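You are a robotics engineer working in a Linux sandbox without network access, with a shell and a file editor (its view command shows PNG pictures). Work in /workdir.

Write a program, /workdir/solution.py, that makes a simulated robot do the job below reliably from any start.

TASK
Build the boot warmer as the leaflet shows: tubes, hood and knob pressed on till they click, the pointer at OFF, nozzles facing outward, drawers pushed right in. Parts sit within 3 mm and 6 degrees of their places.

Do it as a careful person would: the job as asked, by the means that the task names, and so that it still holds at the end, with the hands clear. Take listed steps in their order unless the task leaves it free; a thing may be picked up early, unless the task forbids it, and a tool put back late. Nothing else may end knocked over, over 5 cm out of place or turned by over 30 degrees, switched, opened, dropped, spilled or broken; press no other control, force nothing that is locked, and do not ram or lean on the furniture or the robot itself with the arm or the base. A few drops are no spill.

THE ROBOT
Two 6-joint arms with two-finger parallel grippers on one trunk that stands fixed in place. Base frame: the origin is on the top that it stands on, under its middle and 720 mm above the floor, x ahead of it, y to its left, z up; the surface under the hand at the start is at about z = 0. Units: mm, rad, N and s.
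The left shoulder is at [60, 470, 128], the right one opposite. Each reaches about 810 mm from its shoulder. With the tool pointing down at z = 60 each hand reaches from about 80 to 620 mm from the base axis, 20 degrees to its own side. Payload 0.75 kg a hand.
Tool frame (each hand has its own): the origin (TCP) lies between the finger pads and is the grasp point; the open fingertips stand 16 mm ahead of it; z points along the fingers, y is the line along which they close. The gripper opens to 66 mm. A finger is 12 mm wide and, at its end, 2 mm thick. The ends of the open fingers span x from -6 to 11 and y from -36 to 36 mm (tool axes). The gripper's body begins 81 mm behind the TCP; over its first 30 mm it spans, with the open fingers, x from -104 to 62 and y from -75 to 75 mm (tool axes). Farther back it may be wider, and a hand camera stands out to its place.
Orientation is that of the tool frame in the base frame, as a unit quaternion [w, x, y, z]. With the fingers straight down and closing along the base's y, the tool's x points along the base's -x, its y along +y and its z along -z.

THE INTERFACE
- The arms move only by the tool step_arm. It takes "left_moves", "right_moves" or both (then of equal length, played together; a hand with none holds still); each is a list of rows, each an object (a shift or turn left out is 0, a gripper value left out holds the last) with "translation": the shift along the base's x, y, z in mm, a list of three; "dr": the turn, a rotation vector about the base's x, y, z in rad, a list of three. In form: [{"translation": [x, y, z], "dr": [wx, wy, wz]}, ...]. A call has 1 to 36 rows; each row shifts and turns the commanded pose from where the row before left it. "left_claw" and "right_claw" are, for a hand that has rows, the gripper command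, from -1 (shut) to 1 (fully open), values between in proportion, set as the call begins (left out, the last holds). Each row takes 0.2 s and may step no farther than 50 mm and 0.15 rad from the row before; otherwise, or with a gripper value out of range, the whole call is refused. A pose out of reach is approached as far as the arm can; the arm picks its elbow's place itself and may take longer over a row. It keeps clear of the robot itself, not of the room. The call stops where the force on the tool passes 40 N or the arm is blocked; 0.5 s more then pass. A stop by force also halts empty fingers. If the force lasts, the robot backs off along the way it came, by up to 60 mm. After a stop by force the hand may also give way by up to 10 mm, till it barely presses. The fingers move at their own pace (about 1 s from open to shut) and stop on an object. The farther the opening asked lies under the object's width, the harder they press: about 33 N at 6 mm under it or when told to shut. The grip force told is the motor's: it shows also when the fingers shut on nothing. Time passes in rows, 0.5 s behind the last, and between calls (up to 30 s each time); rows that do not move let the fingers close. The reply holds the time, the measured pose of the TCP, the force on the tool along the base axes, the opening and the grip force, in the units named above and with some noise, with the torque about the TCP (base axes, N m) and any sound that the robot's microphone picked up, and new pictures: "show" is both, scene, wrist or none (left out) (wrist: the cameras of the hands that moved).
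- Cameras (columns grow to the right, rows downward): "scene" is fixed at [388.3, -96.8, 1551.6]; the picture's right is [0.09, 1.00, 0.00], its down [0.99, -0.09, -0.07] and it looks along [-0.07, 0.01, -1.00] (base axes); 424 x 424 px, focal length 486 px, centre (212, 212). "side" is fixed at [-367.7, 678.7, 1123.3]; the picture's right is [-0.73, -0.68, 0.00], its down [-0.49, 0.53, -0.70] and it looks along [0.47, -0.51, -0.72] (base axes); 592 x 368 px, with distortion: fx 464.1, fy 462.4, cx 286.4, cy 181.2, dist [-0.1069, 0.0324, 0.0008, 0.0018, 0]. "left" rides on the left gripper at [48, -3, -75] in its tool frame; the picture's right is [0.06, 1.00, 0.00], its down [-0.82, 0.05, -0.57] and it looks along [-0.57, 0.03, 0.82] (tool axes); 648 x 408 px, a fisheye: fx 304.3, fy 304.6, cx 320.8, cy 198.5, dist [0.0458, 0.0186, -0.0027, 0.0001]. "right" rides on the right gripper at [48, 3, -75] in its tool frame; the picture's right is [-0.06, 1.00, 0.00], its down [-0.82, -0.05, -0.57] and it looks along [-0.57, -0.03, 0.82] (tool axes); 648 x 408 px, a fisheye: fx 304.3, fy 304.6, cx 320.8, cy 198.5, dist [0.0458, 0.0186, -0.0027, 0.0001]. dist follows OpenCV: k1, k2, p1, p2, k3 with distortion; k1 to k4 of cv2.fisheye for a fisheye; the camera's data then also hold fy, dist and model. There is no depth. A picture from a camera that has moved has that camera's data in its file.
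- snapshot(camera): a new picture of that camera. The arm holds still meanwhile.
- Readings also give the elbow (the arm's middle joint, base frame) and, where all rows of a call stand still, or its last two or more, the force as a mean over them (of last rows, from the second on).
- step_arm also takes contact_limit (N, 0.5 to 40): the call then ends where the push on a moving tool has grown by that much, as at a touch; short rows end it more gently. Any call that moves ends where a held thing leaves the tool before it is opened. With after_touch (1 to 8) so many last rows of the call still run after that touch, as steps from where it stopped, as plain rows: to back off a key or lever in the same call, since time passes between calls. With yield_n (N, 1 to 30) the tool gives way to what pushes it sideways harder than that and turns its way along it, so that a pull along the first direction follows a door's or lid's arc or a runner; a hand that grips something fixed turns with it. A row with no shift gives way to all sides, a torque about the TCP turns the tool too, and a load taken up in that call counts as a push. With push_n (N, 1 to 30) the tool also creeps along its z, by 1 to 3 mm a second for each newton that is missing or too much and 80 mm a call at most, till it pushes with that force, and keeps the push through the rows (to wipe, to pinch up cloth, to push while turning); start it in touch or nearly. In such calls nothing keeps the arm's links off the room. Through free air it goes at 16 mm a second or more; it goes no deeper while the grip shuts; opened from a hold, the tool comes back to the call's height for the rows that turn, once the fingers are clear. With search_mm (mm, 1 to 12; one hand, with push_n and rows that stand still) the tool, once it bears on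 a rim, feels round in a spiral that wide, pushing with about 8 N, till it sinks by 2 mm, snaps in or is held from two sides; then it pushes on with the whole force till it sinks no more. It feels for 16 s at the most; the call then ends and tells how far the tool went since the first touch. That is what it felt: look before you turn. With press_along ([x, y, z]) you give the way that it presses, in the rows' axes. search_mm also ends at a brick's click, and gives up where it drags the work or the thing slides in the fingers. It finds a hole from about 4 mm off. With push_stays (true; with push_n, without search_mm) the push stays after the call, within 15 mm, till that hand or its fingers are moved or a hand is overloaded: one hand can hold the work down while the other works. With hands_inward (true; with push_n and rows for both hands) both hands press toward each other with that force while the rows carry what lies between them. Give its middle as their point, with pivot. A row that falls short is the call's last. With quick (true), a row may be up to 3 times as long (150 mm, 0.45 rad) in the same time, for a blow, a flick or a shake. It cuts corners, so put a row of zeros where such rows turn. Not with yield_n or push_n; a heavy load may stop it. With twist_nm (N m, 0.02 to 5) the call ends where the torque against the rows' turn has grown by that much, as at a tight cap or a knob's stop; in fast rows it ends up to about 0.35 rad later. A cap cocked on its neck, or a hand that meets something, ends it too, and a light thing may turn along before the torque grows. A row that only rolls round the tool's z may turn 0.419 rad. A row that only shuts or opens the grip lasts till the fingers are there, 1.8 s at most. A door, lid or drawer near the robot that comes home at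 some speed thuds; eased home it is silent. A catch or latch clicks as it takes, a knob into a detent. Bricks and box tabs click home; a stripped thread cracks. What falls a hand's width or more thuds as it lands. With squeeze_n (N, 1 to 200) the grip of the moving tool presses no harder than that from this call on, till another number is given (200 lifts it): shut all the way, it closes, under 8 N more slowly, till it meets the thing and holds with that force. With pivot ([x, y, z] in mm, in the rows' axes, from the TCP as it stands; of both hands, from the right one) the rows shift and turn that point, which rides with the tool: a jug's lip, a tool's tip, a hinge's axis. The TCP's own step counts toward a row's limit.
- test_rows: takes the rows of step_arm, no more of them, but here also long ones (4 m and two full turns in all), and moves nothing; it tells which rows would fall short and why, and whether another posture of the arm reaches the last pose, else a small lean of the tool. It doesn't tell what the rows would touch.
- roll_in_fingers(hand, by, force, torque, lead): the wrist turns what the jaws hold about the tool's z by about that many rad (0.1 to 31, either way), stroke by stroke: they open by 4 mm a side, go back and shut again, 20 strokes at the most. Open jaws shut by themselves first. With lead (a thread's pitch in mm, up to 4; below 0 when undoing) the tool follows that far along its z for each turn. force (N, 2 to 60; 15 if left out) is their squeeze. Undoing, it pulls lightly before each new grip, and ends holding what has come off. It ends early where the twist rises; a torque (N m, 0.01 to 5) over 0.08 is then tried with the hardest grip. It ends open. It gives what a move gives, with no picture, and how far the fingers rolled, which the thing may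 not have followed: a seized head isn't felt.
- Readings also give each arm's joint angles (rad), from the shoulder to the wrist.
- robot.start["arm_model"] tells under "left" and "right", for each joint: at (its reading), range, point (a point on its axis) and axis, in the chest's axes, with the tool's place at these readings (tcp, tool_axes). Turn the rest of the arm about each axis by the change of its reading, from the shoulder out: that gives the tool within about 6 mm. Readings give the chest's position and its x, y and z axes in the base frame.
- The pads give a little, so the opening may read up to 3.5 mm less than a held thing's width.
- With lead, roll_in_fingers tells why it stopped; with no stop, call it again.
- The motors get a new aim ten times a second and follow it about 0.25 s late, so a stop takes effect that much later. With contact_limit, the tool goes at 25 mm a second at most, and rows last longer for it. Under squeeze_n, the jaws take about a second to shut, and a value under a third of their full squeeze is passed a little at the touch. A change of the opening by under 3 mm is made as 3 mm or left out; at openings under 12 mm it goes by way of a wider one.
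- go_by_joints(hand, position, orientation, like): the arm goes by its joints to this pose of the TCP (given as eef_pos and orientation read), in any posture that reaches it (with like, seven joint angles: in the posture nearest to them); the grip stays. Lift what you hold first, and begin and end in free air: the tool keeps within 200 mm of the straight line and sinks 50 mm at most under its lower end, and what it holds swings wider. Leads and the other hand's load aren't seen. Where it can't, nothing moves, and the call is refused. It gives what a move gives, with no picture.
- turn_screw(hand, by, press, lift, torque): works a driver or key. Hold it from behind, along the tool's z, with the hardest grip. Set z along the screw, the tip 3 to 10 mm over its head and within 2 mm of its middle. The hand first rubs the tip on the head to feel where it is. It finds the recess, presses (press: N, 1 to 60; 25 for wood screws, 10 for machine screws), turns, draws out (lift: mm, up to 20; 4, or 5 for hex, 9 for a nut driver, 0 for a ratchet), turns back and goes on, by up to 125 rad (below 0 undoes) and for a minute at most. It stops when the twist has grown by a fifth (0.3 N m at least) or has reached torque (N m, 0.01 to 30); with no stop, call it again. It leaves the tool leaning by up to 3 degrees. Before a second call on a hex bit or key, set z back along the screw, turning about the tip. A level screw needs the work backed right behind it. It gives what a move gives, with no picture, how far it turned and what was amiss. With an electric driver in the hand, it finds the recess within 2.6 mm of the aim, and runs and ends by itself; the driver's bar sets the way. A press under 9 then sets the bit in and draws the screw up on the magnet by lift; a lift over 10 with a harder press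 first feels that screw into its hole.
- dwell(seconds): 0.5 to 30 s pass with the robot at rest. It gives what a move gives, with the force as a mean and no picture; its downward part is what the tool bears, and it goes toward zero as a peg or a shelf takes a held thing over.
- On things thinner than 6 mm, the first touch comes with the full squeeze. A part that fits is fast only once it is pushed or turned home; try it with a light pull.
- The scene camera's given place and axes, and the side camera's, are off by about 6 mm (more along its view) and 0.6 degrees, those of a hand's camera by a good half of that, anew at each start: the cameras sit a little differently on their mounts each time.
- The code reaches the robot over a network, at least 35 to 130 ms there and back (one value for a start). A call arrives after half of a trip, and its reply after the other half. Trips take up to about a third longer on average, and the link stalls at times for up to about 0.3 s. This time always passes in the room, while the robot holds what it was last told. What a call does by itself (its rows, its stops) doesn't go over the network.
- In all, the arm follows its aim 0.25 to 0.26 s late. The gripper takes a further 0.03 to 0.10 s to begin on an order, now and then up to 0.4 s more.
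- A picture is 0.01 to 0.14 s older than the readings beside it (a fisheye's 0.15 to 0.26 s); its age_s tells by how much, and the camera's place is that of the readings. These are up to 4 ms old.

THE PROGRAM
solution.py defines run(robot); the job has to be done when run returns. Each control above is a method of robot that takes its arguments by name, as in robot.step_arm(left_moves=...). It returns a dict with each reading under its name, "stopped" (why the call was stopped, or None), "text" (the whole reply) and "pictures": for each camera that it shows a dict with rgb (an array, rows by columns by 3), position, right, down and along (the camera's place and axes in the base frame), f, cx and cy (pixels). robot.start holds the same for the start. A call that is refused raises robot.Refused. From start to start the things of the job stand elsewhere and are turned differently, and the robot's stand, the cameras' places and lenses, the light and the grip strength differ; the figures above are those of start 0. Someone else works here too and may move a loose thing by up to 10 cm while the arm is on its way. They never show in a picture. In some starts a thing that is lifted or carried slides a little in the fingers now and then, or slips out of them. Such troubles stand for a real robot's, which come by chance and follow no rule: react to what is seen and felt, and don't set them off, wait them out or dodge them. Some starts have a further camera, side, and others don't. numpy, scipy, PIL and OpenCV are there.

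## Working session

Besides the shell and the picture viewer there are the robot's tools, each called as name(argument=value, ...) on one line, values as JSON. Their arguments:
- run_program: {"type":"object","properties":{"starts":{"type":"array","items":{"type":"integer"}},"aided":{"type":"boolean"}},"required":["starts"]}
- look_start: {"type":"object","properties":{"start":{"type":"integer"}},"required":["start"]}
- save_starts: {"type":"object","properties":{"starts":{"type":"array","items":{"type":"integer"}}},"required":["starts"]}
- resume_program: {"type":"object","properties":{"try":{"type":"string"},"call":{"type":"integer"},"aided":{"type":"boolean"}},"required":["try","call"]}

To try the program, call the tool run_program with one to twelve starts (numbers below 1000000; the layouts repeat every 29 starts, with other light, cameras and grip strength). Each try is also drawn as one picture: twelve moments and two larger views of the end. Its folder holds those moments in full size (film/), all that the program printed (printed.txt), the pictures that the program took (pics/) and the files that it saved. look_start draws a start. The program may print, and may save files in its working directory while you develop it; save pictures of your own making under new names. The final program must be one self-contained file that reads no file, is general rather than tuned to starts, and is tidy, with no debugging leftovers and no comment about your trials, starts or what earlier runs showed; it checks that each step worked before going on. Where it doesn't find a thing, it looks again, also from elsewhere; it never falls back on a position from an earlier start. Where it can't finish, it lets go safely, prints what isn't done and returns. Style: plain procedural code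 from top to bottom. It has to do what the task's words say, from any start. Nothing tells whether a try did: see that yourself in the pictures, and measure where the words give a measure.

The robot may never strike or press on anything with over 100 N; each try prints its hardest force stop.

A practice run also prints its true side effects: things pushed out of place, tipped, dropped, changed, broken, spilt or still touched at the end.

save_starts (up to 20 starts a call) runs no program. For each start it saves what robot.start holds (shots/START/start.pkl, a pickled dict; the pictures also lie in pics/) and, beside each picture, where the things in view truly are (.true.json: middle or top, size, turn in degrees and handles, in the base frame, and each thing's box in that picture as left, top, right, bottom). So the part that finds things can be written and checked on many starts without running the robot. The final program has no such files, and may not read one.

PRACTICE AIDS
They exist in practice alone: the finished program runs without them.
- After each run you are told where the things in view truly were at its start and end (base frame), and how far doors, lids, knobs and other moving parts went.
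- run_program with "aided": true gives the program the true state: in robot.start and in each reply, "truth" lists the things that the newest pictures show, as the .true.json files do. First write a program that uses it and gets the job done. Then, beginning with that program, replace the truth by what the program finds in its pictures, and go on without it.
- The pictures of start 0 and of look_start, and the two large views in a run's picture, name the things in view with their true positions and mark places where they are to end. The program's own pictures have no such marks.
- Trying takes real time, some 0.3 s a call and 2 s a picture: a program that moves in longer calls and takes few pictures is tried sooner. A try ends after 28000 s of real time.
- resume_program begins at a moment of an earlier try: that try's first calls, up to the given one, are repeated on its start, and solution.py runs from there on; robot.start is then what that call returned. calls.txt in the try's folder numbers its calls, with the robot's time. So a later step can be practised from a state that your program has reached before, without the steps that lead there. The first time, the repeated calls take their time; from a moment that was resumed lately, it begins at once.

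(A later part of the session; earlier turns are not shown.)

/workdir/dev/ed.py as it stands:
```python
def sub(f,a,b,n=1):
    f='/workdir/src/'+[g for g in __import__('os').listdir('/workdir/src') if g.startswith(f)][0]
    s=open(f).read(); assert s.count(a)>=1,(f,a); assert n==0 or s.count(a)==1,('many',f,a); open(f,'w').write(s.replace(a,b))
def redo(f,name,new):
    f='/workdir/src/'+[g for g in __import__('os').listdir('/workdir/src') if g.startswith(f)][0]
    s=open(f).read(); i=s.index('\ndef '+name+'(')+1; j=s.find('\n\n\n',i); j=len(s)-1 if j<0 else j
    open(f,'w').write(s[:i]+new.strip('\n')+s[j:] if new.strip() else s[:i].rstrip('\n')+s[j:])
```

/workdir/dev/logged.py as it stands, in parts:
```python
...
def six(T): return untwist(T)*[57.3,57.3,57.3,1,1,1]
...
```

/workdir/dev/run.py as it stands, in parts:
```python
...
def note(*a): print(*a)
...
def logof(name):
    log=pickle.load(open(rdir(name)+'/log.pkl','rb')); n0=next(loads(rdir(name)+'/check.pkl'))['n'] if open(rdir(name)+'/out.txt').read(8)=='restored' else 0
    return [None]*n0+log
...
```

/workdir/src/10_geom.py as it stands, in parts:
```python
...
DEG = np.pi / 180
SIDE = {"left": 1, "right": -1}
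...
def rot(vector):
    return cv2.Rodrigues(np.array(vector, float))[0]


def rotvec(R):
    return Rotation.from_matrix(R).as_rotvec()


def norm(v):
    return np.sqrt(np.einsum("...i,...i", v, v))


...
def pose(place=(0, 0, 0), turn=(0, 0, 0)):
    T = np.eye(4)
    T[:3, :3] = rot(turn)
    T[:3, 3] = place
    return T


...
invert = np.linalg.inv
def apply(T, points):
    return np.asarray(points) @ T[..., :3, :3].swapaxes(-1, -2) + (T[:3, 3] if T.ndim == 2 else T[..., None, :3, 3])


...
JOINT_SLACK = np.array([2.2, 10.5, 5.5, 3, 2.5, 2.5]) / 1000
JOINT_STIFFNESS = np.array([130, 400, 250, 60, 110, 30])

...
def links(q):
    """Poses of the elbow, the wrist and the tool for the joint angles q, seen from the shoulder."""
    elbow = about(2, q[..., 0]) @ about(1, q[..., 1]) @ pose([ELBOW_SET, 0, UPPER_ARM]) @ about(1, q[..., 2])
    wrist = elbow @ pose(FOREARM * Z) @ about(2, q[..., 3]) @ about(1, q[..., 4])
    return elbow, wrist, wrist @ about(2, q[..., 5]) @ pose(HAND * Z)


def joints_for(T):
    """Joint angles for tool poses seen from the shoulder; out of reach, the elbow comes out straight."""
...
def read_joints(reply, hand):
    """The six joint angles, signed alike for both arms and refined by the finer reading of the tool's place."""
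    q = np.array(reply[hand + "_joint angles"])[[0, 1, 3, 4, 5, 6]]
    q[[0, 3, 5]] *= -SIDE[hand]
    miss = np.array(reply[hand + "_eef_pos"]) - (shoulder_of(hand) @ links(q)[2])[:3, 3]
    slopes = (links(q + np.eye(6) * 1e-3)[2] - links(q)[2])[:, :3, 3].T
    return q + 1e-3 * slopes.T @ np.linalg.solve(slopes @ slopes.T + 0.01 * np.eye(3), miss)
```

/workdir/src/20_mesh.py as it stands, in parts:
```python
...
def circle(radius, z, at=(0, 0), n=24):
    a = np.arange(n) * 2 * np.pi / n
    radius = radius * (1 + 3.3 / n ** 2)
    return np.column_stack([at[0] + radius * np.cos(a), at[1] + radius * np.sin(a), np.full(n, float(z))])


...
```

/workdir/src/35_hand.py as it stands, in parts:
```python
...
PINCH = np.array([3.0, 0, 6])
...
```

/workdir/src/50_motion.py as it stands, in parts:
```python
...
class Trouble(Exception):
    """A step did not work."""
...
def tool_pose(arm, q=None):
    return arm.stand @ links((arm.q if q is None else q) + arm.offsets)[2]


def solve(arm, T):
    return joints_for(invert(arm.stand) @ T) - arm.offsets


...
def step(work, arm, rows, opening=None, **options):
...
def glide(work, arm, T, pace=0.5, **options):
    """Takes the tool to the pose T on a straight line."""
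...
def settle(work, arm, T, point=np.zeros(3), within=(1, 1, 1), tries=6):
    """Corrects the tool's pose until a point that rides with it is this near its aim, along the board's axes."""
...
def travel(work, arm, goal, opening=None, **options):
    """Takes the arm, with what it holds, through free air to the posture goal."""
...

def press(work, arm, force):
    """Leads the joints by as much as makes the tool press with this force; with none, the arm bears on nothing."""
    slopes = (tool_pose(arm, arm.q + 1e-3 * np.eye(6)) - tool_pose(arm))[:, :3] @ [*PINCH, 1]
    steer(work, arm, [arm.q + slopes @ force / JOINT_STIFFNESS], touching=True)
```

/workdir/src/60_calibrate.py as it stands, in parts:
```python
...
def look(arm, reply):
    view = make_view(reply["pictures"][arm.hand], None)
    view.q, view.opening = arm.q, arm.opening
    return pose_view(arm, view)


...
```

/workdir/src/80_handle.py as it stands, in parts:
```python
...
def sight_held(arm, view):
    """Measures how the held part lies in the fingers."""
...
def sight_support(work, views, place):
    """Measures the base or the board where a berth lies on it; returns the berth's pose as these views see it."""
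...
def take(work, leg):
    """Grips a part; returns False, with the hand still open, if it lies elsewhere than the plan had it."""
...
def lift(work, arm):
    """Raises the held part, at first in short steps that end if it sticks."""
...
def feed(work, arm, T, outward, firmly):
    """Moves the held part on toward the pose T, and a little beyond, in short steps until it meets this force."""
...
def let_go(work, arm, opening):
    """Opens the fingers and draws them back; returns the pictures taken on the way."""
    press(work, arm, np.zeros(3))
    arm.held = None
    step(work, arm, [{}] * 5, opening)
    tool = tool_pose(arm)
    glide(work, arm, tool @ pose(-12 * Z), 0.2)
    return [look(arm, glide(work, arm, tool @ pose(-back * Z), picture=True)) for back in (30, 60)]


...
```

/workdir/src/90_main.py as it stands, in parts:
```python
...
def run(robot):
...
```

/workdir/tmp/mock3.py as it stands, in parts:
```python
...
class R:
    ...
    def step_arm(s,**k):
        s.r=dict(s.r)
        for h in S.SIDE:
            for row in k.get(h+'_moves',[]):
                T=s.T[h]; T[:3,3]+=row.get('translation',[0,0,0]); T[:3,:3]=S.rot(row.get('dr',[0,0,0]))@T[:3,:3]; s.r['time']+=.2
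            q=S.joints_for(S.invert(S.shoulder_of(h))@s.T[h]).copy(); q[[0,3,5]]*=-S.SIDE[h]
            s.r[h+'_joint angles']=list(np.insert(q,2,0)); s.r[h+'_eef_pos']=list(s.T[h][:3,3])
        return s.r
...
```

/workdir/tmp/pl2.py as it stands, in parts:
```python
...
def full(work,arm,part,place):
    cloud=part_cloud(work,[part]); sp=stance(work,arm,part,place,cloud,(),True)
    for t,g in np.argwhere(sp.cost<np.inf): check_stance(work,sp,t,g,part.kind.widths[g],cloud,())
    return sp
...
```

```bash
cd /workdir; cat src/70_plan.py dev/run.py dev/lib.py dev/ed.py dev/build.sh tmp/k1.py tmp/j3.py
```

```text
# ---------------------------------------------------------------- planning

LIFT, HOVER, CLEARING = 45 * Z, 22, 3.5


def berth(T, out, leaving=False, seat=None, holder=False):
    """A pose that a part leaves or reaches by the shift out: where it lies, a seat on the base, a holder or a flat place."""
    return Record(T=T, out=out, way=out + HOVER * unit(out) * (not leaving), leaving=leaving, seat=seat, holder=holder)


def in_the_way(part, place, cloud):
    """The loose parts that lie on a part as it leaves a berth, or too near its way as it arrives."""
    points = apply(place.T, part.kind.few) + np.multiply.outer([0, 0.15, 0.3, 0.5, 0.75, 1], place.way)[:, None]
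    distances, numbers = nearest(cloud, points, 7)
    if place.leaving:
        numbers *= ((points - cloud.tree.data[numbers]) * cloud.normals[numbers]).sum(-1) < -0.8 * np.maximum(distances, 3.5)
    owners = cloud.owners[numbers[numbers > 0]]
    return {other for other in set(owners) if not other.seat and (owners == other).sum() > 3 * place.leaving}


def stance(work, arm, part, place, cloud, pinned, wanted):
    """The ways of an arm to hold a part at a berth; their costs are too low until check_stance has seen them."""
    tools, blockers = place.T @ part.kind.alike[:, None] @ part.kind.grips, in_the_way(part, place, cloud)
    able = (tools[..., 2, 2] < 0.2) & wanted
    corners = apply(tools[able], BODY_CORNERS).astype(np.float32)
    clear = np.minimum(support_gap(work, corners), room_gap(work, corners)).min(1, initial=99) > 8
    able[able] = clear
    some, qs, plain = tools[able], np.zeros((5, *able.shape, 6)), np.full(able.shape, np.inf)
    reached = solve(arm, np.array([some, some @ pose(-30 * Z), some @ pose(-60 * Z), pose(place.way / 2) @ some, pose(place.way) @ some]))
    cost = strain(reached).max(0) + 0.3 * (1 + some[:, 2, 2]) + CLEARING * len(blockers)
    cost[np.abs(reached - reached[0]).max((0, 2)) > 0.8] = np.inf
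    if not blockers.isdisjoint(pinned):
        cost += 3 * CLEARING if place.leaving else np.inf
    for hand, middle, tool in work.failures:
        if hand == arm.hand and norm(middle - apply(place.T, part.kind.middle)) < 25:
            cost += 2.5 * ramp(norm((some - tool)[:, :3, :3].reshape(-1, 9)), 1.0, 0.3)
    qs[:, able], plain[able] = reached, cost
    cost = plain.copy()
    cost[able] += CLEARING * nearest(cloud, corners[clear], 5)[1].any(1) * (not blockers)
    return Record(arm=arm, place=place, tools=tools, qs=qs, plain=plain, cost=cost, blockers=blockers - set(pinned), checked={})


def check_stance(work, spot, turn, grip, width, cloud, pinned):
    """Finds how tight one way of holding is, which parts stand in its way, and the fingers' best opening for it."""
    def tightness(qs, opening):
        fixed, loose, owners = gaps(work, spot.arm, qs, opening, cloud)
        cost, blockers = 1.8 * ramp(fixed.min(), 7, -1) ** 3 if fixed.min() > 0 else np.inf, set(spot.blockers)
        cost += 2 * ramp(leaflet_gap(apply(spot.tools[turn, grip], hand_points(opening))).min(), 3, -14)
        for other in set(owners[loose < 9]) - blockers:
            room = np.where(owners == other, loose, 100)
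            price = 1.5 * ramp(room.min(), 9, 1) ** 3 + 0.2 * (room < 2).sum(1).max()
            if room[:, len(FINGER_POINTS):].min() < 0 or (other.seat and room.min() < 1.3) or price > 8:
                price = np.inf
            if price > CLEARING and not other.seat and other not in pinned:
                price = CLEARING
                blockers.add(other)
            cost += price
        return Record(cost=cost, blockers=blockers, opening=opening)

    qs = spot.qs[:, turn, grip]
    found = carrying = tightness(qs[[0, 3, 4]], width)
    if carrying.cost < np.inf:
        found = tightness(qs[:3], min(width + 22, 66))
        for more, price in ((14, 0.3), (9, 0.9)):
            if found.cost > price and width + more < 65:
                narrow = tightness(qs[:3], width + more)
                narrow.cost += price
                found = min(found, narrow, key=lambda found: found.cost)
        found.blockers |= carrying.blockers
    spot.cost[turn, grip] = spot.plain[turn, grip] + max(carrying.cost, found.cost)
    spot.checked[turn, grip] = found


def cheapest(work, options, clouds, pinned, limit):
    """The first leg of the cheapest option under the limit; an option is a price, a part and a pair of stances for each leg."""
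    def best_grip(part, leg):
        total = part.kind.costs + leg[0].cost.min(0) + leg[1].cost.min(0)
        return total.argmin(), total.min()

    bounds = np.zeros(len(options))
    while options and bounds.min() < limit:
        chosen = bounds.argmin()
        price, part, legs = options[chosen]
        picks = [best_grip(part, leg) for leg in legs]
        total = price + sum(cost for _, cost in picks)
        if total > bounds[chosen]:
            bounds[chosen] = total
            continue
        ways = [(spot, spot.cost[:, grip].argmin(), grip) for leg, (grip, _) in zip(legs, picks) for spot in leg]
        unchecked = [way for way in ways if way[1:] not in way[0].checked]
        if not unchecked:
            start, end = (Record(place=spot.place, turn=part.kind.alike[turn], tool=spot.tools[turn, grip], **vars(spot.checked[turn, grip]))
                          for spot, turn, grip in ways[:2])
            return Record(cost=total, part=part, arm=ways[0][0].arm, grip=ways[0][2], start=start, end=end)
        spot, turn, grip = unchecked[0]
        check_stance(work, spot, turn, grip, part.kind.widths[grip], clouds[part], pinned)
    return None


def holder_berths(work, kind):
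    """Poses in which a part can stand in a free holder; a nozzle can also stand in a built tube."""
    places = np.vstack([TUBE_HOLDERS, NOZZLE_HOLDERS]) if kind is NOZZLE else TUBE_HOLDERS if kind in TUBES else []
    mouths = [work.board @ pose([*at, HOLDER_TOP]) for at in places]
    if kind is NOZZLE and all(seat.part for seat in work.seats if seat.kind in TUBES):
        mouths += [work.base @ seat.T for seat in work.seats if seat.kind is NOZZLE]
    return [berth(mouth @ turn, SPIGOT * Z, holder=True) for mouth in mouths for turn in (SPINS[::2] if kind is NOZZLE else SPINS[:1])
            if all(norm(part.T[:3, 3] - mouth[:3, 3]) > 8 for part in work.parts)]


def flat_berths(work, part, cloud, keep_free):
    """Poses in which a part can rest, turned any way, at a few roomy places on the board or the table."""
    reach = np.ptp(part.kind.hull, axis=0).max() / 2 + 3
    spots = grid(np.arange(-260, 101, 12), np.arange(-520, 521, 12), [25.0])
    fixture = apply(work.board, FIXTURE_POINTS[FIXTURE_POINTS[:, 2] > 15])
    room = cKDTree(np.vstack([fixture, cloud.tree.data[::5], keep_free])[:, :2]).query(spots[:, :2])[0]
    room = np.minimum(room, room_gap(work, spots) - 20) - reach
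    over_edge = (np.abs(apply(invert(work.board), spots)[:, :2]) - [145, 420]).max(1)
    found = []
    for arm in work.arms.values():
        score = np.minimum(room, 45) - 0.15 * np.abs(norm(spots[:, :2] - arm.stand[:2, 3]) - 350) - 0.03 * norm(spots - part.T[:3, 3])
        score[(room < 6) | (np.abs(over_edge) < reach)] = -np.inf
        for _ in range(2):
            best = score.argmax()
            if score[best] > -np.inf:
                at = pose([*spots[best, :2], BOARD_TOP * (over_edge[best] < 0)])
                found += [berth(at @ turn @ resting(part.kind, up), 0.1 * Z) for up in part.kind.stands for turn in SPINS[::2]]
            score[norm(spots - spots[best]) < 120] = -np.inf
    return found


def choose(work, parts, seats, pinned=(), needed=()):
    """The next leg on the cheapest way of one of the parts to one of the seats.

    If other parts stand in that way, it is the leg that clears one of them away; pinned parts have to stay.
    A part that is being cleared away goes to a holder or a flat place, away from the needed points.
    """
    def stances(part, places, partners=None):
        made = []
        for arm in work.arms.values():
            wanted = np.any([spot.cost.min(0) < np.inf for spot in partners if spot.arm is arm], 0) if partners else True
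            made += [stance(work, arm, part, place, clouds[part], pinned, wanted) for place in places
                     if np.any(wanted) and norm(place.T[:2, 3] - arm.stand[:2, 3]) < 720]
        return [spot for spot in made if spot.cost.min() < np.inf]

    def legs(starts, ends):
        return [(a, b) for a in starts for b in ends if a.arm is b.arm]

    lanes = [apply(work.base @ pose(share * seat.out) @ seat.T, DRAWER.few) for seat in work.seats for share in (0.5, 1.3, 2)
             if seat.kind is DRAWER and not seat.part and parts[0].kind is not DRAWER]
    keep_free = cKDTree(np.vstack([np.zeros(3), *needed, *lanes]))
    clouds = {part: part_cloud(work, [part]) for part in parts}
    starts = {part: stances(part, [berth(part.T, LIFT, leaving=True)]) for part in parts}
    goals = [berth(work.base @ seat.T, work.base[:3, :3] @ seat.out, seat=seat) for seat in seats]
    ends = {part: stances(part, [goal for goal in goals if goal.seat.kind is part.kind]) for part in parts}
    options = [(leg[1].place.seat.price, part, [leg]) for part in parts for leg in legs(starts[part], ends[part]) if not needed]
    best = cheapest(work, options, clouds, pinned, 30)
    for price, flat in ((2.0, False), (4.0 if parts[0].kind in (NOZZLE, *TUBES) else 2.0, True)):
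        if best and best.cost < price + 1.2:
            break
        options = []
        for part in [part for part in parts if starts[part]]:
            for place in flat_berths(work, part, clouds[part], keep_free.data) if flat else holder_berths(work, part.kind):
                if keep_free.query(apply(place.T, part.kind.few))[0].min() > 12:
                    stops = stances(part, [place], starts[part] + ends[part])
                    for first in legs(starts[part], stops):
                        options.append((price + 9 + work.dice.random() - place.T[2, 2], part, [first]))
                        options += [(price + last[1].place.seat.price, part, [first, last]) for last in legs(stops, ends[part])]
        best = cheapest(work, options, clouds, pinned, best.cost if best else 30) or best
    if not best:
        raise NoWay(f"there is no way to move the {parts[0].kind.name}")
    blockers = best.start.blockers | best.end.blockers
    if not blockers:
        return best
    hand = np.vstack([hand_points(60)[::8], BODY_POINTS[::3], apply(invert(best.part.kind.grips[best.grip]), best.part.kind.few)])
    swept = [apply(pose(share * end.place.way) @ end.tool, hand) for end in (best.start, best.end) for share in (0, 1)]
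    highest = max(blockers, key=lambda other: apply(other.T, other.kind.middle)[2])
    try:
        return choose(work, [highest], [seat for seat in work.seats if not seat.part], [*pinned, best.part], [*needed, *swept])
    except NoWay:
        return choose(work, parts, seats, [*pinned, highest], needed)
exec(open('/workdir/dev/lib.py').read())
exec(open('/workdir/dev/logged.py').read().split("class Logged")[0])
def note(*a): print(*a)
def keep(*a): pass
def off(*a): return ''
def rdir(name): return glob.glob('/workdir/runs/%s*'%name)[0] if not os.path.isdir('/workdir/runs/'+name) else '/workdir/runs/'+name
def state(name,n):
    d=[d for d in loads(rdir(name)+'/check.pkl') if d['n']<=n][-1]
    steps=leaflet_steps(); work=Record(arms={h:Record(**a) for h,a in d['arms'].items()},parts=[],seats=[s for st in steps for s in st],steps=steps,dice=np.random.default_rng(0),**d['rest'])
    for nm,T,met,k in d['parts']:
        p=Record(kind=KN[nm],T=T,met=met,seat=None if k is None else work.seats[k]); work.parts.append(p)
        if p.seat: p.seat.part=p
    work.B=np.array([*[t for t in d['truth0'] if 'board' in t['name']][0]['centre'][:2],0]) if d['truth0'] else None
    return work
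import json,functools
def logof(name):
    log=pickle.load(open(rdir(name)+'/log.pkl','rb')); n0=next(loads(rdir(name)+'/check.pkl'))['n'] if open(rdir(name)+'/out.txt').read(8)=='restored' else 0
    return [None]*n0+log
@functools.cache
def picsof(name):
    F=sorted(glob.glob(rdir(name)+'/pics/*_left.json')+glob.glob(rdir(name)+'/pics/*_right.json')); return F,np.array([[*j['position'],*j['along'],*j['down']] for j in map(json.load,map(open,F))])
def viewof(name,work,log,n):
    r=log[n-1][2]; h=[h for h in SIDE if h in r['pictures']][0]; arm=work.arms[h]; p=r['pictures'][h]; F,P=picsof(name)
    p=dict(p,rgb=cv2.imread(F[norm(P-[*p['position'],*p['along'],*p['down']]).argmin()][:-4]+'png')[...,::-1]); arm.q=read_joints(r,h); arm.opening=r[h+'_opening']
    v=look(arm,dict(pictures={h:p})); v.truth=r.get('truth'); v.hand=h; return v
import glob,pickle,time,sys,os
for f in sorted(glob.glob('/workdir/src/*.py')): exec(compile(open(f).read(),f,'exec'))
np.set_printoptions(precision=2,suppress=True,linewidth=200)
def draw(view,items,s=2,crop=None,at=None):
    im=np.clip(view.colour[...,::-1]**.8*220,0,255).astype(np.uint8); im=cv2.resize(im,None,fx=s,fy=s,interpolation=cv2.INTER_CUBIC)
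    U=[np.zeros((0,2))]
    for m,T in items:
        l=outline(m,T,view,2); U.append(l.pixels)
        for u in l.pixels: cv2.circle(im,tuple(np.round(((u+.5)*s-.5)*16).astype(int)),9,(0,255,0),-1,cv2.LINE_AA,4)
    if crop:
        U=np.vstack(U); c=((U.min(0)+U.max(0))/2*s).astype(int) if len(U) else (np.array([324,150])*s).astype(int)
        if at is not None: c=(np.clip(project(view.lens,apply(invert(view.camera),at)),0,[647,407])*s).astype(int)
        im=cv2.copyMakeBorder(im,crop,crop,crop,crop,0)[c[1]+crop//2:c[1]+crop//2+crop,c[0]+crop//2:c[0]+crop//2+crop]
    return np.ascontiguousarray(im)
def label(im,t): cv2.putText(im,t,(3,14),0,.45,(0,0,0),3); cv2.putText(im,t,(3,14),0,.45,(0,255,255),1); return im
def sheet(T,cols,f='/workdir/tmp/a.png'):
    T=list(T)
    while len(T)%cols: T.append(T[0]*0)
    cv2.imwrite(f,np.vstack([np.hstack(T[i:i+cols]) for i in range(0,len(T),cols)]))
def sub(f,a,b,n=1):
    f='/workdir/src/'+[g for g in __import__('os').listdir('/workdir/src') if g.startswith(f)][0]
    s=open(f).read(); assert s.count(a)>=1,(f,a); assert n==0 or s.count(a)==1,('many',f,a); open(f,'w').write(s.replace(a,b))
def redo(f,name,new):
    f='/workdir/src/'+[g for g in __import__('os').listdir('/workdir/src') if g.startswith(f)][0]
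    s=open(f).read(); i=s.index('\ndef '+name+'(')+1; j=s.find('\n\n\n',i); j=len(s)-1 if j<0 else j
    open(f,'w').write(s[:i]+new.strip('\n')+s[j:] if new.strip() else s[:i].rstrip('\n')+s[j:])
cd /workdir; cat src/*.py dev/logged.py "$@" > solution.py; python3 -m py_compile solution.py
exec(open('/workdir/dev/run.py').read())
# usage: name kindprefix [from to] : crops of kept fits, raw and overlaid
name,kind=sys.argv[1:3]; lo,hi=(map(int,sys.argv[3:5]) if len(sys.argv)>3 else (0,9999)); log=logof(name); tiles=[]; crop=int(os.environ.get('CROP',330)); s=float(os.environ.get('S',2))
for d in loads(rdir(name)+'/keep.pkl'):
    if d['name'].startswith(kind) and lo<=d['n']<=hi and len(tiles)<int(os.environ.get('N',12)):
        work=state(name,d['n']); v=viewof(name,work,log,d['n']); m=KN[d['name']].model if d['name'] in KN else BASE if kind=='base' else BOARD
        at=apply(d['T'],KN[d['name']].middle) if d['name'] in KN else None
        if not os.environ.get('NORAW'): tiles.append(label(draw(v,[],s,crop,at),str(d['n'])))
        tiles.append(label(draw(v,[(m,d['T'])],s,crop,at),str(d['n'])))
sheet(tiles,int(os.environ.get('C',4)))
exec(open('/workdir/dev/run.py').read())
D=[]
for name in sys.argv[1:]:
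    log=logof(name)
    for h in SIDE:
        T=None; prev=None
        for i,(nm,k,r) in enumerate(log):
            if nm!='step_arm': continue
            q=read_joints(r,h)
            if T is None: T=links(q)[2]; prev=q; continue
            if h+'_moves' not in k: continue
            for row in k[h+'_moves']:
                T=T.copy(); T[:3,3]+=row.get('translation',0); T[:3,:3]=rot(row.get('dr',[0,0,0]))@T[:3,:3]
            Ts=links(q+1e-4*np.eye(6))[2]; T0=links(q)[2]
            J=np.array([[*(t[:3,3]-T0[:3,3])/1000,*rotvec(t[:3,:3]@T0[:3,:3].T)] for t in Ts])/1e-4
            D.append([*(joints_for(T)-q),*(-J@np.r_[r[h+'_ft_force'],r[h+'_torque']]),*(q-prev),*q,len(D) and i]); prev=q
D=np.array(D); np.save('/workdir/tmp/D.npy',D)
im=np.full((700,1350,3),255,np.uint8)
for j in range(6):
    x,y=D[:,j]-np.median(D[:,j]),D[:,6+j]; sx,sy=np.abs(x).max(),np.abs(y).max(); ox,oy=225+450*(j%3),175+350*(j//3)
    cv2.line(im,(ox-210,oy),(ox+210,oy),(200,)*3); cv2.line(im,(ox,oy-165),(ox,oy+165),(200,)*3)
    for a,b,d in zip(x,y,D[:,12+j]): cv2.circle(im,(int(ox+a/sx*210),int(oy-b/sy*165)),2,(0,0,255) if d>.002 else (255,0,0) if d<-.002 else (0,150,0),-1)
    cv2.putText(im,'j%d x+-%.0f mrad y+-%.2f Nm'%(j+1,sx*1e3,sy),(ox-210,oy-150),0,.5,(0,0,0))
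cv2.imwrite('/workdir/tmp/a.png',im)
```

View /workdir/tmp/a.png

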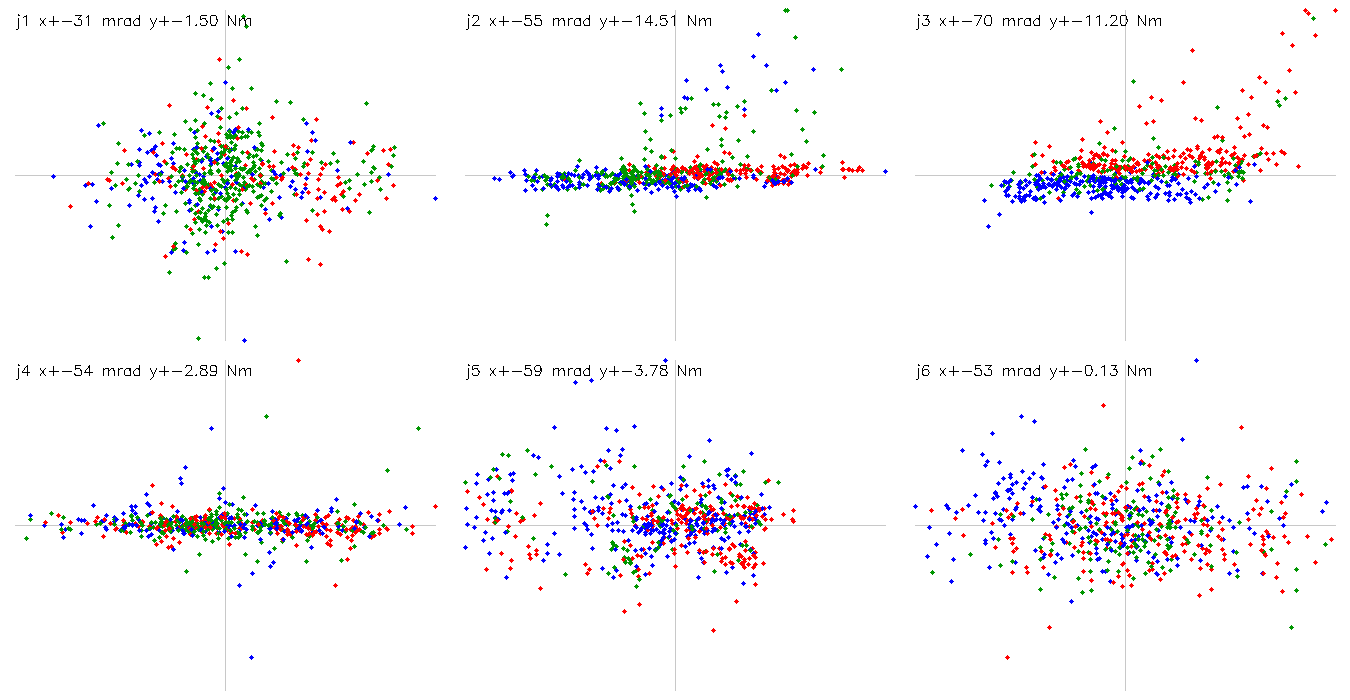

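```bash
cd /workdir; export OMP_NUM_THREADS=1 OPENBLAS_NUM_THREADS=1; cat > tmp/j4.py <<'E'
exec(open('/workdir/dev/run.py').read())
D=[]
for name in sys.argv[1:]:
    log=logof(name)
    for h in SIDE:
        prev=None
        for i,(nm,k,r) in enumerate(log):
            if nm!='step_arm': continue
            q=read_joints(r,h)
            Ts=links(q+1e-4*np.eye(6))[2]; T0=links(q)[2]
            J=np.array([[*(t[:3,3]-T0[:3,3])/1000,*rotvec(t[:3,:3]@T0[:3,:3].T)] for t in Ts])/1e-4
            tau=-J@np.r_[r[h+'_ft_force'],r[h+'_torque']]
            if prev is not None and h+'_moves' in k and not r['stopped']:
                T=links(prev[0])[2]
                for row in k[h+'_moves']:
                    T=T.copy(); T[:3,3]+=row.get('translation',0); T[:3,:3]=rot(row.get('dr',[0,0,0]))@T[:3,:3]
                dc=joints_for(T)-prev[0]
                if np.abs(dc).max()<.12 and len(k[h+'_moves'])<3:
                    D.append([*(dc-(q-prev[0])),*(tau-prev[1]),*(q-prev[0]),*q,i,norm(np.array(r[h+'_ft_force'])),norm(prev[2])])
            prev=q,tau,np.array(r[h+'_ft_force'])
D=np.array(D); np.save('/workdir/tmp/D.npy',D)
im=np.full((700,1350,3),255,np.uint8)
for j in range(6):
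    x,y=D[:,j],D[:,6+j]; sx,sy=np.abs(x).max(),np.abs(y).max(); ox,oy=225+450*(j%3),175+350*(j//3)
    cv2.line(im,(ox-210,oy),(ox+210,oy),(200,)*3); cv2.line(im,(ox,oy-165),(ox,oy+165),(200,)*3)
    for a,b,d in zip(x,y,D[:,25:27].min(1)): cv2.circle(im,(int(ox+a/sx*210),int(oy-b/sy*165)),2,(0,0,255) if d>7 else (255,0,0),-1)
    cv2.putText(im,'j%d x+-%.0f mrad y+-%.2f Nm  k=%.0f'%(j+1,sx*1e3,sy,(x@y)/(x@x)),(ox-210,oy-150),0,.5,(0,0,0))
cv2.imwrite('/workdir/tmp/a.png',im)
E
python3 tmp/j4.py 015_start11 015_start8 015_start9 015_start24
```

```text
(no output)
```

View /workdir/tmp/a.png

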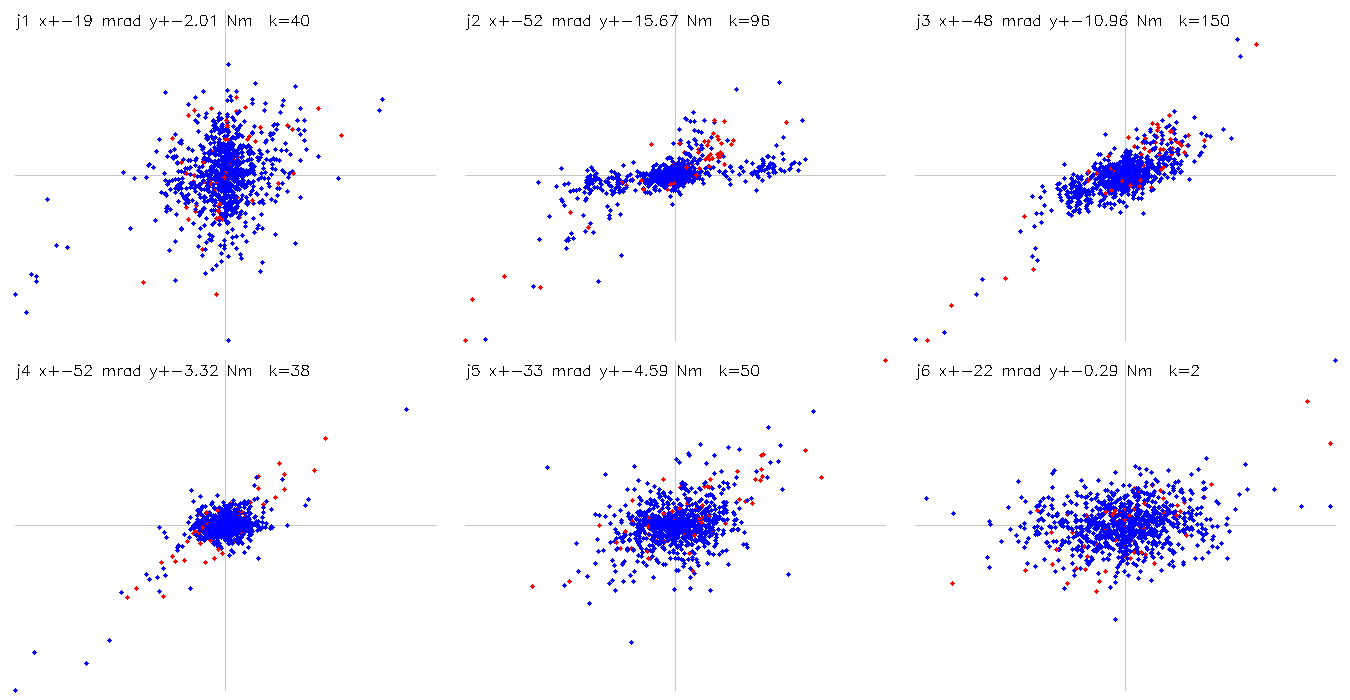

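```bash
cd /workdir; for r in 11 9; do echo "--- $r"; awk '/^== /{p=($4=="hood")} p' runs/015_start$r/out.txt | cut -c1-170 | head -60; done; grep "^==" runs/015_start*/out.txt | grep -i "hood\|knob\|tube" | cut -c1-140
```

```text
--- 11
== #234 t=486 hood left cost 2.3 grip 19 from [-75.6 430.1  22.7] to flat [-212.  -52.    0.]
   seen 0.90 [ 1.1 -0.6 -0.1  0.4  0.5 -0.3] err[-0.2  0.6 -0.7] yaw -86/95 tilt 13/14
   seen 0.88 [-0.4  0.4 -0.  -0.1 -0.2 -0.1] err[-0.3  0.4 -0.8] yaw -86/95 tilt 13/14
   at [ 0.  -0.2 -0.1  0.3 -0.3 -0.3] [-0.2 -0.8  1.3]
   shut 56.7 57.2 [ 1.8 -0.3  4. ]
   held 0.80 [1872, 1882, 1871, 94, 1840, 40, -133] [ 0.6 -0.2  0.   0.3  0.2 -1.3] open 56.7 err[0.1 0.4 0.3] yaw -85/95 tilt 14/14
   held 0.82 [1853, 0, 1852, 1849, 213, -128, 277] [-0.5  3.8 -0.3 -1.4 -0.2  4.6] open 56.7 err[-0.3  0.2 -0.2] yaw -30/150 tilt 2/2
   held 0.81 [1827, 1824, 1828, 867, 654, 305, 225] [-0.  -0.4  0.   0.  -0.  -0. ] open 56.7 err[-0.3  0.6 -0.3] yaw -30/150 tilt 1/1
   mouth [0. 0.] [-0.5  2.4  2.1] [ 1.2 -3.3  0. ]
      feed -2.9 lag 4.8 [-0.2  0.5  1.9] [-1.1  6.2  0.1]
      feed -7.9 lag 8.3 [-0.1 -0.8  0.3] [0.1 0.3 4.3]
      eased [-0.1 -0.2  0.1] [-1.  -1.3 -0.2]
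   left 0.85 err[-0.7  0.2 -0.5] yaw -30/151 tilt 1/0
== #263 t=532 hood right cost 0.1 grip 22 from [-211.7  -51.8   15.5] to seat [21.8  0.2 79. ]
   seen 0.86 [-1.4 -0.5 -0.   0.  -0.6  0.3] err[-0.7 -0.5 -0.2] yaw 150/151 tilt 1/0
   seen 0.84 [ 0.2  0.4  0.2 -0.2  0.1  0.3] err[-0.9 -0.4  0.1] yaw 150/151 tilt 0/0
   at [-0.1 -0.3  0.1 -1.5  0.1  0.9] [-0.4 -0.3 -1.5]
   shut 56.7 57.2 [-0.4  1.7 -0.3]
   held 0.86 [2158, -216, -165, 2146, -236, 109, -254] [-0.1 -0.9  0.  -0.3  0.5  0.7] open 56.7 err[-0.3  0.4  0.5] yaw 151/151 tilt 1/0
   held 0.83 [2094, -177, -68, 159, -166, 96, -22] [-0.3  0.9 -0.2  0.4 -0.1 -0.5] open 56.7 err[ 0.5 -0.5 -0.2] yaw -90/-90 tilt 3/3
   support 0.94 1059 [-0.1 -0.2  0.   0.3 -0.6 -0.2]
   held 0.83 [2093, -194, 243, 114, -127, 128, -216] [ 0.1  0.   0.1  0.  -0.1 -0. ] open 56.7 err[-0.3  0.2  0.6] yaw -90/-90 tilt 1/1
   support 0.87 2376 [-0.  -0.1 -0.  -0.4  0.1 -0. ]
   mouth [0. 0.] [-0.9 -0.2 29. ] [3.  2.7 0.3]
      feed 24.0 lag -0.5 [-0.2  1.1 23.5] [1.2 1.8 1. ]
      feed 19.0 lag -1.3 [-0.5  1.  17.7] [1.4 1.2 1.1]
      feed 14.0 lag 1.4 [ 0.8  0.6 15.5] [-0.2 -0.6  1.1]
      feed 9.0 lag 1.7 [ 0.6  1.2 10.7] [-0.3  0.7  0.9]
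      feed 4.0 lag 2.3 [0.6 1.1 6.3] [1.2 0.8 1.9]
      feed -1.0 lag 5.3 [0.7 1.5 4.3] [ 0.6  1.1 13.5]
      press 12 [0.8 1.6 4.3] [ 2.5  3.  17.4] [ 0.7 -0.6 -0. ]
      press 19 [0.8 1.6 4.3] [ 2.6  3.  19.3] [ 0.9 -0.7 -0. ]
      press 26 [1.  1.7 3.8] [ 5.7  7.5 25.3] [ 1.  -1.1  0. ]
      press 32 [1.  1.9 3.4] [ 5.2  7.9 29.5] [ 1.1 -1.1  0. ]
      press 32 [1.  1.9 3.3] [ 5.4  6.2 29.5] [ 1.2 -1.2  0. ]
      eased [0.4 1.5 3.8] [ 1.6  0.6 -2.4]
   held 0.83 [2037, -156, 2009, 190, -131, 99, -38] [-1.2 -1.  -0.1  0.1 -0.1 -0.7] open 57.0 err[-0.4 -0.2  0.4] yaw -90/-90 tilt 1/1
   support 0.92 2187 [-0.  -0.2 -0.  -0.  -0.  -0.1]
   mouth [-1.5  0. ] [ 0.3 -0.3 29.3] [ 2.9  5.4 -0.5]
      feed 24.3 lag 0.6 [-0.   0.5 24.9] [4.6 5.7 0. ]
      feed 19.3 lag -0.2 [-0.7 -0.6 19. ] [1.5 1.1 0.3]
      feed 14.3 lag 4.5 [-0.3 -0.1 18.7] [-0.5 -1.6  0.1]
      feed 9.3 lag 2.7 [-0.5 -0.4 11.9] [1.7 1.  1.6]
      feed 4.3 lag 6.9 [ 0.6  1.  11.2] [0.3 0.1 0.9]
      feed -0.7 lag 5.9 [-0.   0.4  5.2] [-0.8 -1.7  5.2]
      feed -5.7 lag 10.6 [0.4 0.9 4.9] [-0.3 -2.1 10.6]
      press 12 [-0.2  0.2  5. ] [ 4.4  5.7 12. ] [ 1.1 -1.   0. ]
      press 19 [-1.1 -1.2  4.7] [ 5.5  6.  15. ] [ 1.2 -1.3  0.8]
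      press 26 [-3.  -1.8  2.4] [ 7.5  9.3 19.9] [ 1.  -1.4  0.6]
      feed -2.7 lag 4.9 [-0.3 -1.2  2.2] [-3.  -4.8 -0.8]
      feed -7.7 lag 8.8 [-0.2 -1.   1.1] [-0.8 -2.5 11.9]
   #317 None ['heard: snap']
      press 32 [-0.1 -1.4 -0.3] [11.1 16.7 20.9] [ 0.9 -1.  -0.2]
      eased [-0.9 -2.4 -0.4] [ 8.3 12.  -2.2]
   support 0.89 2688 [-0.1 -0.1  0.1 -1.9 -1.5  0.3]
   placed 0.90 [ 0.3 -0.3  0.4] turn 0.9 err[ 0.6 -0.2  0.2] yaw -90/-90 tilt 1/0
--- 9
== #303 t=514 hood left cost 0.5 grip 26 from [-153.9  312.    23.4] to seat [21.6  0.8 79. ]
   seen 0.91 [-0.2  0.3  0.1 -2.4  1.2 -0.6] err[-0.3  1.2 -0.2] yaw 24/-156 tilt 10/10
   seen 0.89 [ 0.5  0.   0.   0.1  0.2 -0.2] err[-0.2  1.5 -0.3] yaw 24/-156 tilt 10/10
   at [-0.3 -0.3  0.2 -0.4  0.6 -0.7] [ 0.7 -0.4  1.3]
   shut 56.8 57.2 [-0.8  0.1  3.5]
   held 0.87 [1927, 1926, 1928, 364, 1922, -14, 33] [-0.1 -0.3  0.2 -0.2  0.8 -1.2] open 56.8 err[-0.5  1.   0.7] yaw 24/-156 tilt 11/11
   held 0.87 [1928, 1933, 1925, 1940, 932, 57, 138] [-0.1  0.1 -0.  -0.1 -0.   0. ] open 56.8 err[-0.1  0.4  0. ] yaw -90/90 tilt 3/3
   support 0.91 1290 [-0.  -0.1 -0.1  0.1 -0.6  0. ]
   held 0.87 [1948, 1947, 1950, 1944, 695, 49, 91] [0.1 0.1 0.  0.  0.  0. ] open 56.8 err[0.2 0.4 0.2] yaw -90/90 tilt 1/1
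   support 0.86 2688 [-0.1 -0.1 -0.  -0.1  0.   0.2]
   mouth [0. 0.] [ 0.3  0.  30.5] [ 1.3 -3.1 -1.4]
      feed 25.5 lag -1.2 [-0.5  0.1 24.3] [ 2.4 -5.   0.9]
      feed 20.5 lag 1.0 [-0.5 -0.5 21.4] [ 1.5 -3.1  0.9]
      feed 15.5 lag 4.9 [ 0.4 -0.1 20.4] [ 1.6 -2.3  0.8]
      feed 10.5 lag 4.8 [ 0.   0.5 15.2] [-0.2  0.6  1.2]
      feed 5.5 lag 5.9 [-0.2 -0.5 11.4] [ 0.4 -1.4  1.2]
      feed 0.5 lag 5.9 [-0.5 -0.7  6.4] [ 0.1 -1.3  1.3]
      feed -4.5 lag 9.1 [ 0.2 -1.1  4.6] [-0.9 -2.3  5.1]
      press 12 [-0.  -0.8  4.1] [ 2.4 -4.8  9.8] [-0.7 -0.3 -0.6]
      press 19 [-0.5 -0.4  4. ] [ 4.  -7.4 15.2] [-0.3 -0.3 -1.2]
      press 26 [-0.9  0.2  3.8] [ 5.9 -8.8 20.6] [-0.  -0.3 -2. ]
      press 32 [-1.8  1.   3.7] [ 5.1 -9.9 27.3] [-0.3 -0.2 -1.9]
      press 32 [-2.1  1.9  3.6] [  6.1 -10.9  26.8] [-0.5 -0.2 -2. ]
!! CRASH Traceback (most recent call last):
  File "solution.py", line 1731, in run
    fill(work, seats)
    ~~~~^^^^^^^^^^^^^
  File "solution.py", line 1711, in fill
    carry(work, leg)
    ~~~~~^^^^^^^^^^^
  File "solution.py", line 1663, in carry
    put(work, arm, place, leg.end.turn)
    ~~~^^^^^^^^^^^^^^^^^^^^^^^^^^^^^^^^
  File "solution.py", line 1617, in put
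    if push_home(work, arm, T, place):
       ~~~~~~~~~^^^^^^^^^^^^^^^^^^^^^
  File "solution.py", line 1597, in push_home
    press(work, arm, np.zeros(3))
    ~~~~~^^^^^^^^^^^^^^^^^^^^^^^^
  File "solution.py", line 836, in press
    steer(work, arm, [arm.q + slopes @ force / JOINT_STIFFNESS], touching=True)
    ~~~~~^^^^^^^^^^^^^^^^^^^^^^^^^^^^^^^^^^^^^^^^^^^^^^^^^^^^^^^^^^^^^^^^^^^^^^
  File "solution.py", line 738, in steer
    reply = step(work, arm, rows, **options)
  File "solution.py", line 704, in step
    reply = work.robot.step_arm(**{arm.hand + "_moves": rows}, **options)
  File "solution.py", line 1794, in f
    r=getattr(s.robot,name)(**k); s.n+=1; r2=dict(r)
           ~~~~~~~~~~~~^^
Refused: row 1 steps farther than a row can; nothing moved

END #332 t=554 cpu=80 ['hood', 'knob', 'long tube', 'long tube', 'short tube', 'short tube', 'nozzle', 'nozzle', 'nozzle', 'nozzle']
runs/015_start11/out.txt:== #234 t=486 hood left cost 2.3 grip 19 from [-75.6 430.1  22.7] to flat [-212.  -52.    0.]
runs/015_start11/out.txt:== #263 t=532 hood right cost 0.1 grip 22 from [-211.7  -51.8   15.5] to seat [21.8  0.2 79. ]
runs/015_start11/out.txt:== #323 t=608 knob right cost 0.4 grip 290 from [-218.  -258.5    9.7] to seat [-47.4  -2.2  79.5]
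runs/015_start11/out.txt:== #350 t=646 long tube right cost 0.4 grip 64 from [ 105.1 -385.5   89.1] to seat [ 41.6 -96.4  79. ]
runs/015_start11/out.txt:== #383 t=692 long tube left cost 0.4 grip 91 from [105.1 385.   88.6] to seat [40.8 93.2 79. ]
runs/015_start11/out.txt:== #416 t=740 short tube left cost 0.2 grip 50 from [ 29.9 385.   58.6] to seat [-44.3  93.3  79. ]
runs/015_start11/out.txt:== #496 t=833 short tube right cost 0.9 grip 54 from [  28.6 -495.5   18.7] to seat [-43.  -97.8  79. ]
runs/015_start24/out.txt:== #227 t=476 hood left cost 0.6 grip 17 from [-156.2  398.9   21.6] to seat [22.5 -0.6 79. ]
runs/015_start8/out.txt:== #236 t=509 hood left cost 0.6 grip 29 from [-134.   342.5   24.9] to seat [21.8 -0.2 79. ]
runs/015_start9/out.txt:== #303 t=514 hood left cost 0.5 grip 26 from [-153.9  312.    23.4] to seat [21.6  0.8 79. ]
```

```bash
cd /workdir; export OMP_NUM_THREADS=1 OPENBLAS_NUM_THREADS=1; cat > tmp/e.py <<'E'
exec(open('/workdir/dev/ed.py').read())
redo('50','steer','''
def drive(work, arm, commands, picture=False, **options):
    """Moves the command as from the first of these postures through the others; returns the reply."""
    rows, start, tools = [], arm.q, links(np.array(commands))[2]
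    for a, b in zip(tools, tools[1:]):
        shift, turn = b[:3, 3] - a[:3, 3], rotvec(b[:3, :3] @ a[:3, :3].T)
        count = int(max(norm(shift) / 49, norm(turn) / 0.148)) + 1
        rows += [{"translation": (shift / count).tolist(), "dr": (turn / count).tolist()}] * count
    rows += [{}, {}] * picture
    while len(rows) > 36:
        step(work, arm, rows[:34], **options)
        rows = rows[34:]
    reply = step(work, arm, rows, show="wrist" if picture else "none", **options)
    arm.lead = arm.lead + commands[-1] - commands[0] - (arm.q - start)
    return reply


def steer(work, arm, postures, touching=False, **options):
    """Goes through postures on straight lines in joint space, leading each joint by what its friction holds back.

    arm.lead is how far the command lies ahead of the joints. In free air, any more of it than friction explains is sag.
    """
    path = [arm.q]
    for q in postures:
        tools = links(np.linspace(path[-1], q, 21))[2]
        turns = Rotation.from_matrix(tools[1:, :3, :3] @ tools[:-1, :3, :3].swapaxes(1, 2)).magnitude()
        effort = np.maximum(np.maximum(norm(np.diff(tools[:, :3, 3], axis=0)) / 34, turns / 0.115), np.abs(q - path[-1]).max() / 4)
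        run = np.r_[0, np.cumsum(effort + 1e-9)]
        shares = np.interp(np.linspace(0, run[-1], int(run[-1]) + 2)[1:], run, np.linspace(0, 1, 21))
        path += list(path[-1] + shares[:, None] * (q - path[-1]))
    commands, lead = [arm.q], np.clip(arm.lead, -JOINT_SLACK, JOINT_SLACK) * (not touching)
    for before, after in zip(path, path[1:]):
        lead = np.where(np.abs(after - before) > 0.0012, np.sign(after - before) * JOINT_SLACK, lead)
        commands.append(after + lead - arm.lead)
    reply = drive(work, arm, commands, **options)
    if not touching:
        arm.lead = np.clip(arm.lead, -JOINT_SLACK, JOINT_SLACK)
    return reply
''')
redo('50','press','''
def press(work, arm, force):
    """Shifts the command by as much as the tool's push on what it touches differs from this force."""
    slopes = (tool_pose(arm, arm.q + 1e-3 * np.eye(6)) - tool_pose(arm))[:, :3] @ [*PINCH, 1]
    drive(work, arm, [arm.q, arm.q + slopes @ (force + arm.force) / JOINT_STIFFNESS])


def ease(work, arm):
    """Lets the arm bear on nothing."""
    steer(work, arm, [arm.q], touching=True)
    for _ in range(4):
        if norm(arm.force) > 4.5:
            press(work, arm, np.zeros(3))
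    arm.lead = np.zeros(6)
''')
sub('10','[130, 400, 250, 60, 110, 30]','[100, 320, 240, 63, 110, 30]')
sub('80','    press(work, arm, np.zeros(3))\n    note("      eased"','    ease(work, arm)\n    note("      eased"')
sub('80','    press(work, arm, np.zeros(3))\n    arm.held = None','    arm.held = None')
sub('50','''    reply = work.robot.step_arm(**{arm.hand + "_moves": rows}, **options)
''','''    try:
        reply = work.robot.step_arm(**{arm.hand + "_moves": rows}, **options)
    except work.robot.Refused as refusal:
        raise Trouble(str(refusal)) from None
''')
E
python3 tmp/e.py; grep -n "pace=" src/*.py
cat > dev/x_hood.py <<'E'

def truth_rel(work):
    t=work.robot.truth; h=[x for x in t if 'hood' in x['name']]; b=[x for x in t if 'base' in x['name']]
    if not h or not b: return [x['name'] for x in t]
    return np.round(np.array(h[0]['centre'])-b[0]['centre'],2).tolist(), h[0]['yaw'],b[0]['yaw'],h[0]['tilt'],b[0]['centre']
def carry(work, leg):
    arm, part, place = leg.arm, leg.part, leg.end.place
    take(work, leg); lift(work, arm); turn=leg.end.turn; dice=np.random.default_rng(1)
    reply = travel(work, arm, solve(arm, pose(place.way) @ place.T @ turn @ invert(part.in_hand)), picture=True)
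    views=[look(arm,reply)]; sight_held(arm, views[-1]); T=sight_support(work, views, place) @ turn
    def at(T): return (tool_pose(arm) @ arm.held.in_hand - T)[:3, 3], six(tool_pose(arm) @ arm.held.in_hand @ invert(T))[:3], arm.force
    for trial in range(12):
        reply=glide(work,arm,pose(14*Z)@T@invert(part.in_hand),0.3,picture=True)
        views.append(look(arm,reply)); sight_held(arm, views[-1]); T=sight_support(work, views[:1]+views[-1:], place) @ turn
        off_=np.r_[dice.normal(0,.7,2),0]; A=pose(off_)@T@pose(turn=dice.normal(0,.3)*DEG*Z); mode=trial%2
        note('TRIAL',trial,mode,off_)
        if mode==0:
            settle(work,arm,pose(9*Z)@A@invert(part.in_hand),apply(part.in_hand,np.zeros(3)),(.5,.5,2))
            feed(work,arm,A,Z,4)
            step(work,arm,[{}],show='wrist'); note('  blocked',*at(T),truth_rel(work))
            t0=work.robot.last['time']
            try: r=step(work,arm,[{}],push_n=10,search_mm=3,press_along=[0,0,-1],show='wrist')
            except Trouble as e: note('stop',e)
            note('  searched %.1f s'%(work.robot.last['time']-t0),*at(T),truth_rel(work))
        else:
            d=np.array([1.,1,0])*np.sign(dice.normal(size=3))
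            def G(off,z,tilt): return pose(A[:3,3]+d*off+z*Z,np.cross(Z,d)*tilt*DEG)@pose(-A[:3,3])@A@invert(part.in_hand)
            settle(work,arm,G(1.8,9,2),apply(part.in_hand,np.zeros(3)),(.6,.6,2))
            for z in (5,1,-2):
                glide(work,arm,G(1.8,z,2),0.2,touching=True); note('     down',*at(T))
                if arm.force[2]>4: break
            step(work,arm,[{}],show='wrist'); note('  blocked',d,*at(T),truth_rel(work))
            for o,tl in ((0,2),(-2,2),(-2,1),(-1,0),(0,0)):
                glide(work,arm,G(o,z-2,tl),0.2,touching=True); note('     slide',*at(T))
            step(work,arm,[{}],show='wrist'); note('  slid',*at(T),truth_rel(work))
        ease(work,arm); note('  eased',*at(T))
        if work.clicks: break
        glide(work,arm,pose(6*Z)@tool_pose(arm),0.2)
    raise SystemError
E
sh dev/build.sh dev/x_hood.py
```

```text
src/50_motion.py:157:def glide(work, arm, T, pace=0.5, **options):
```

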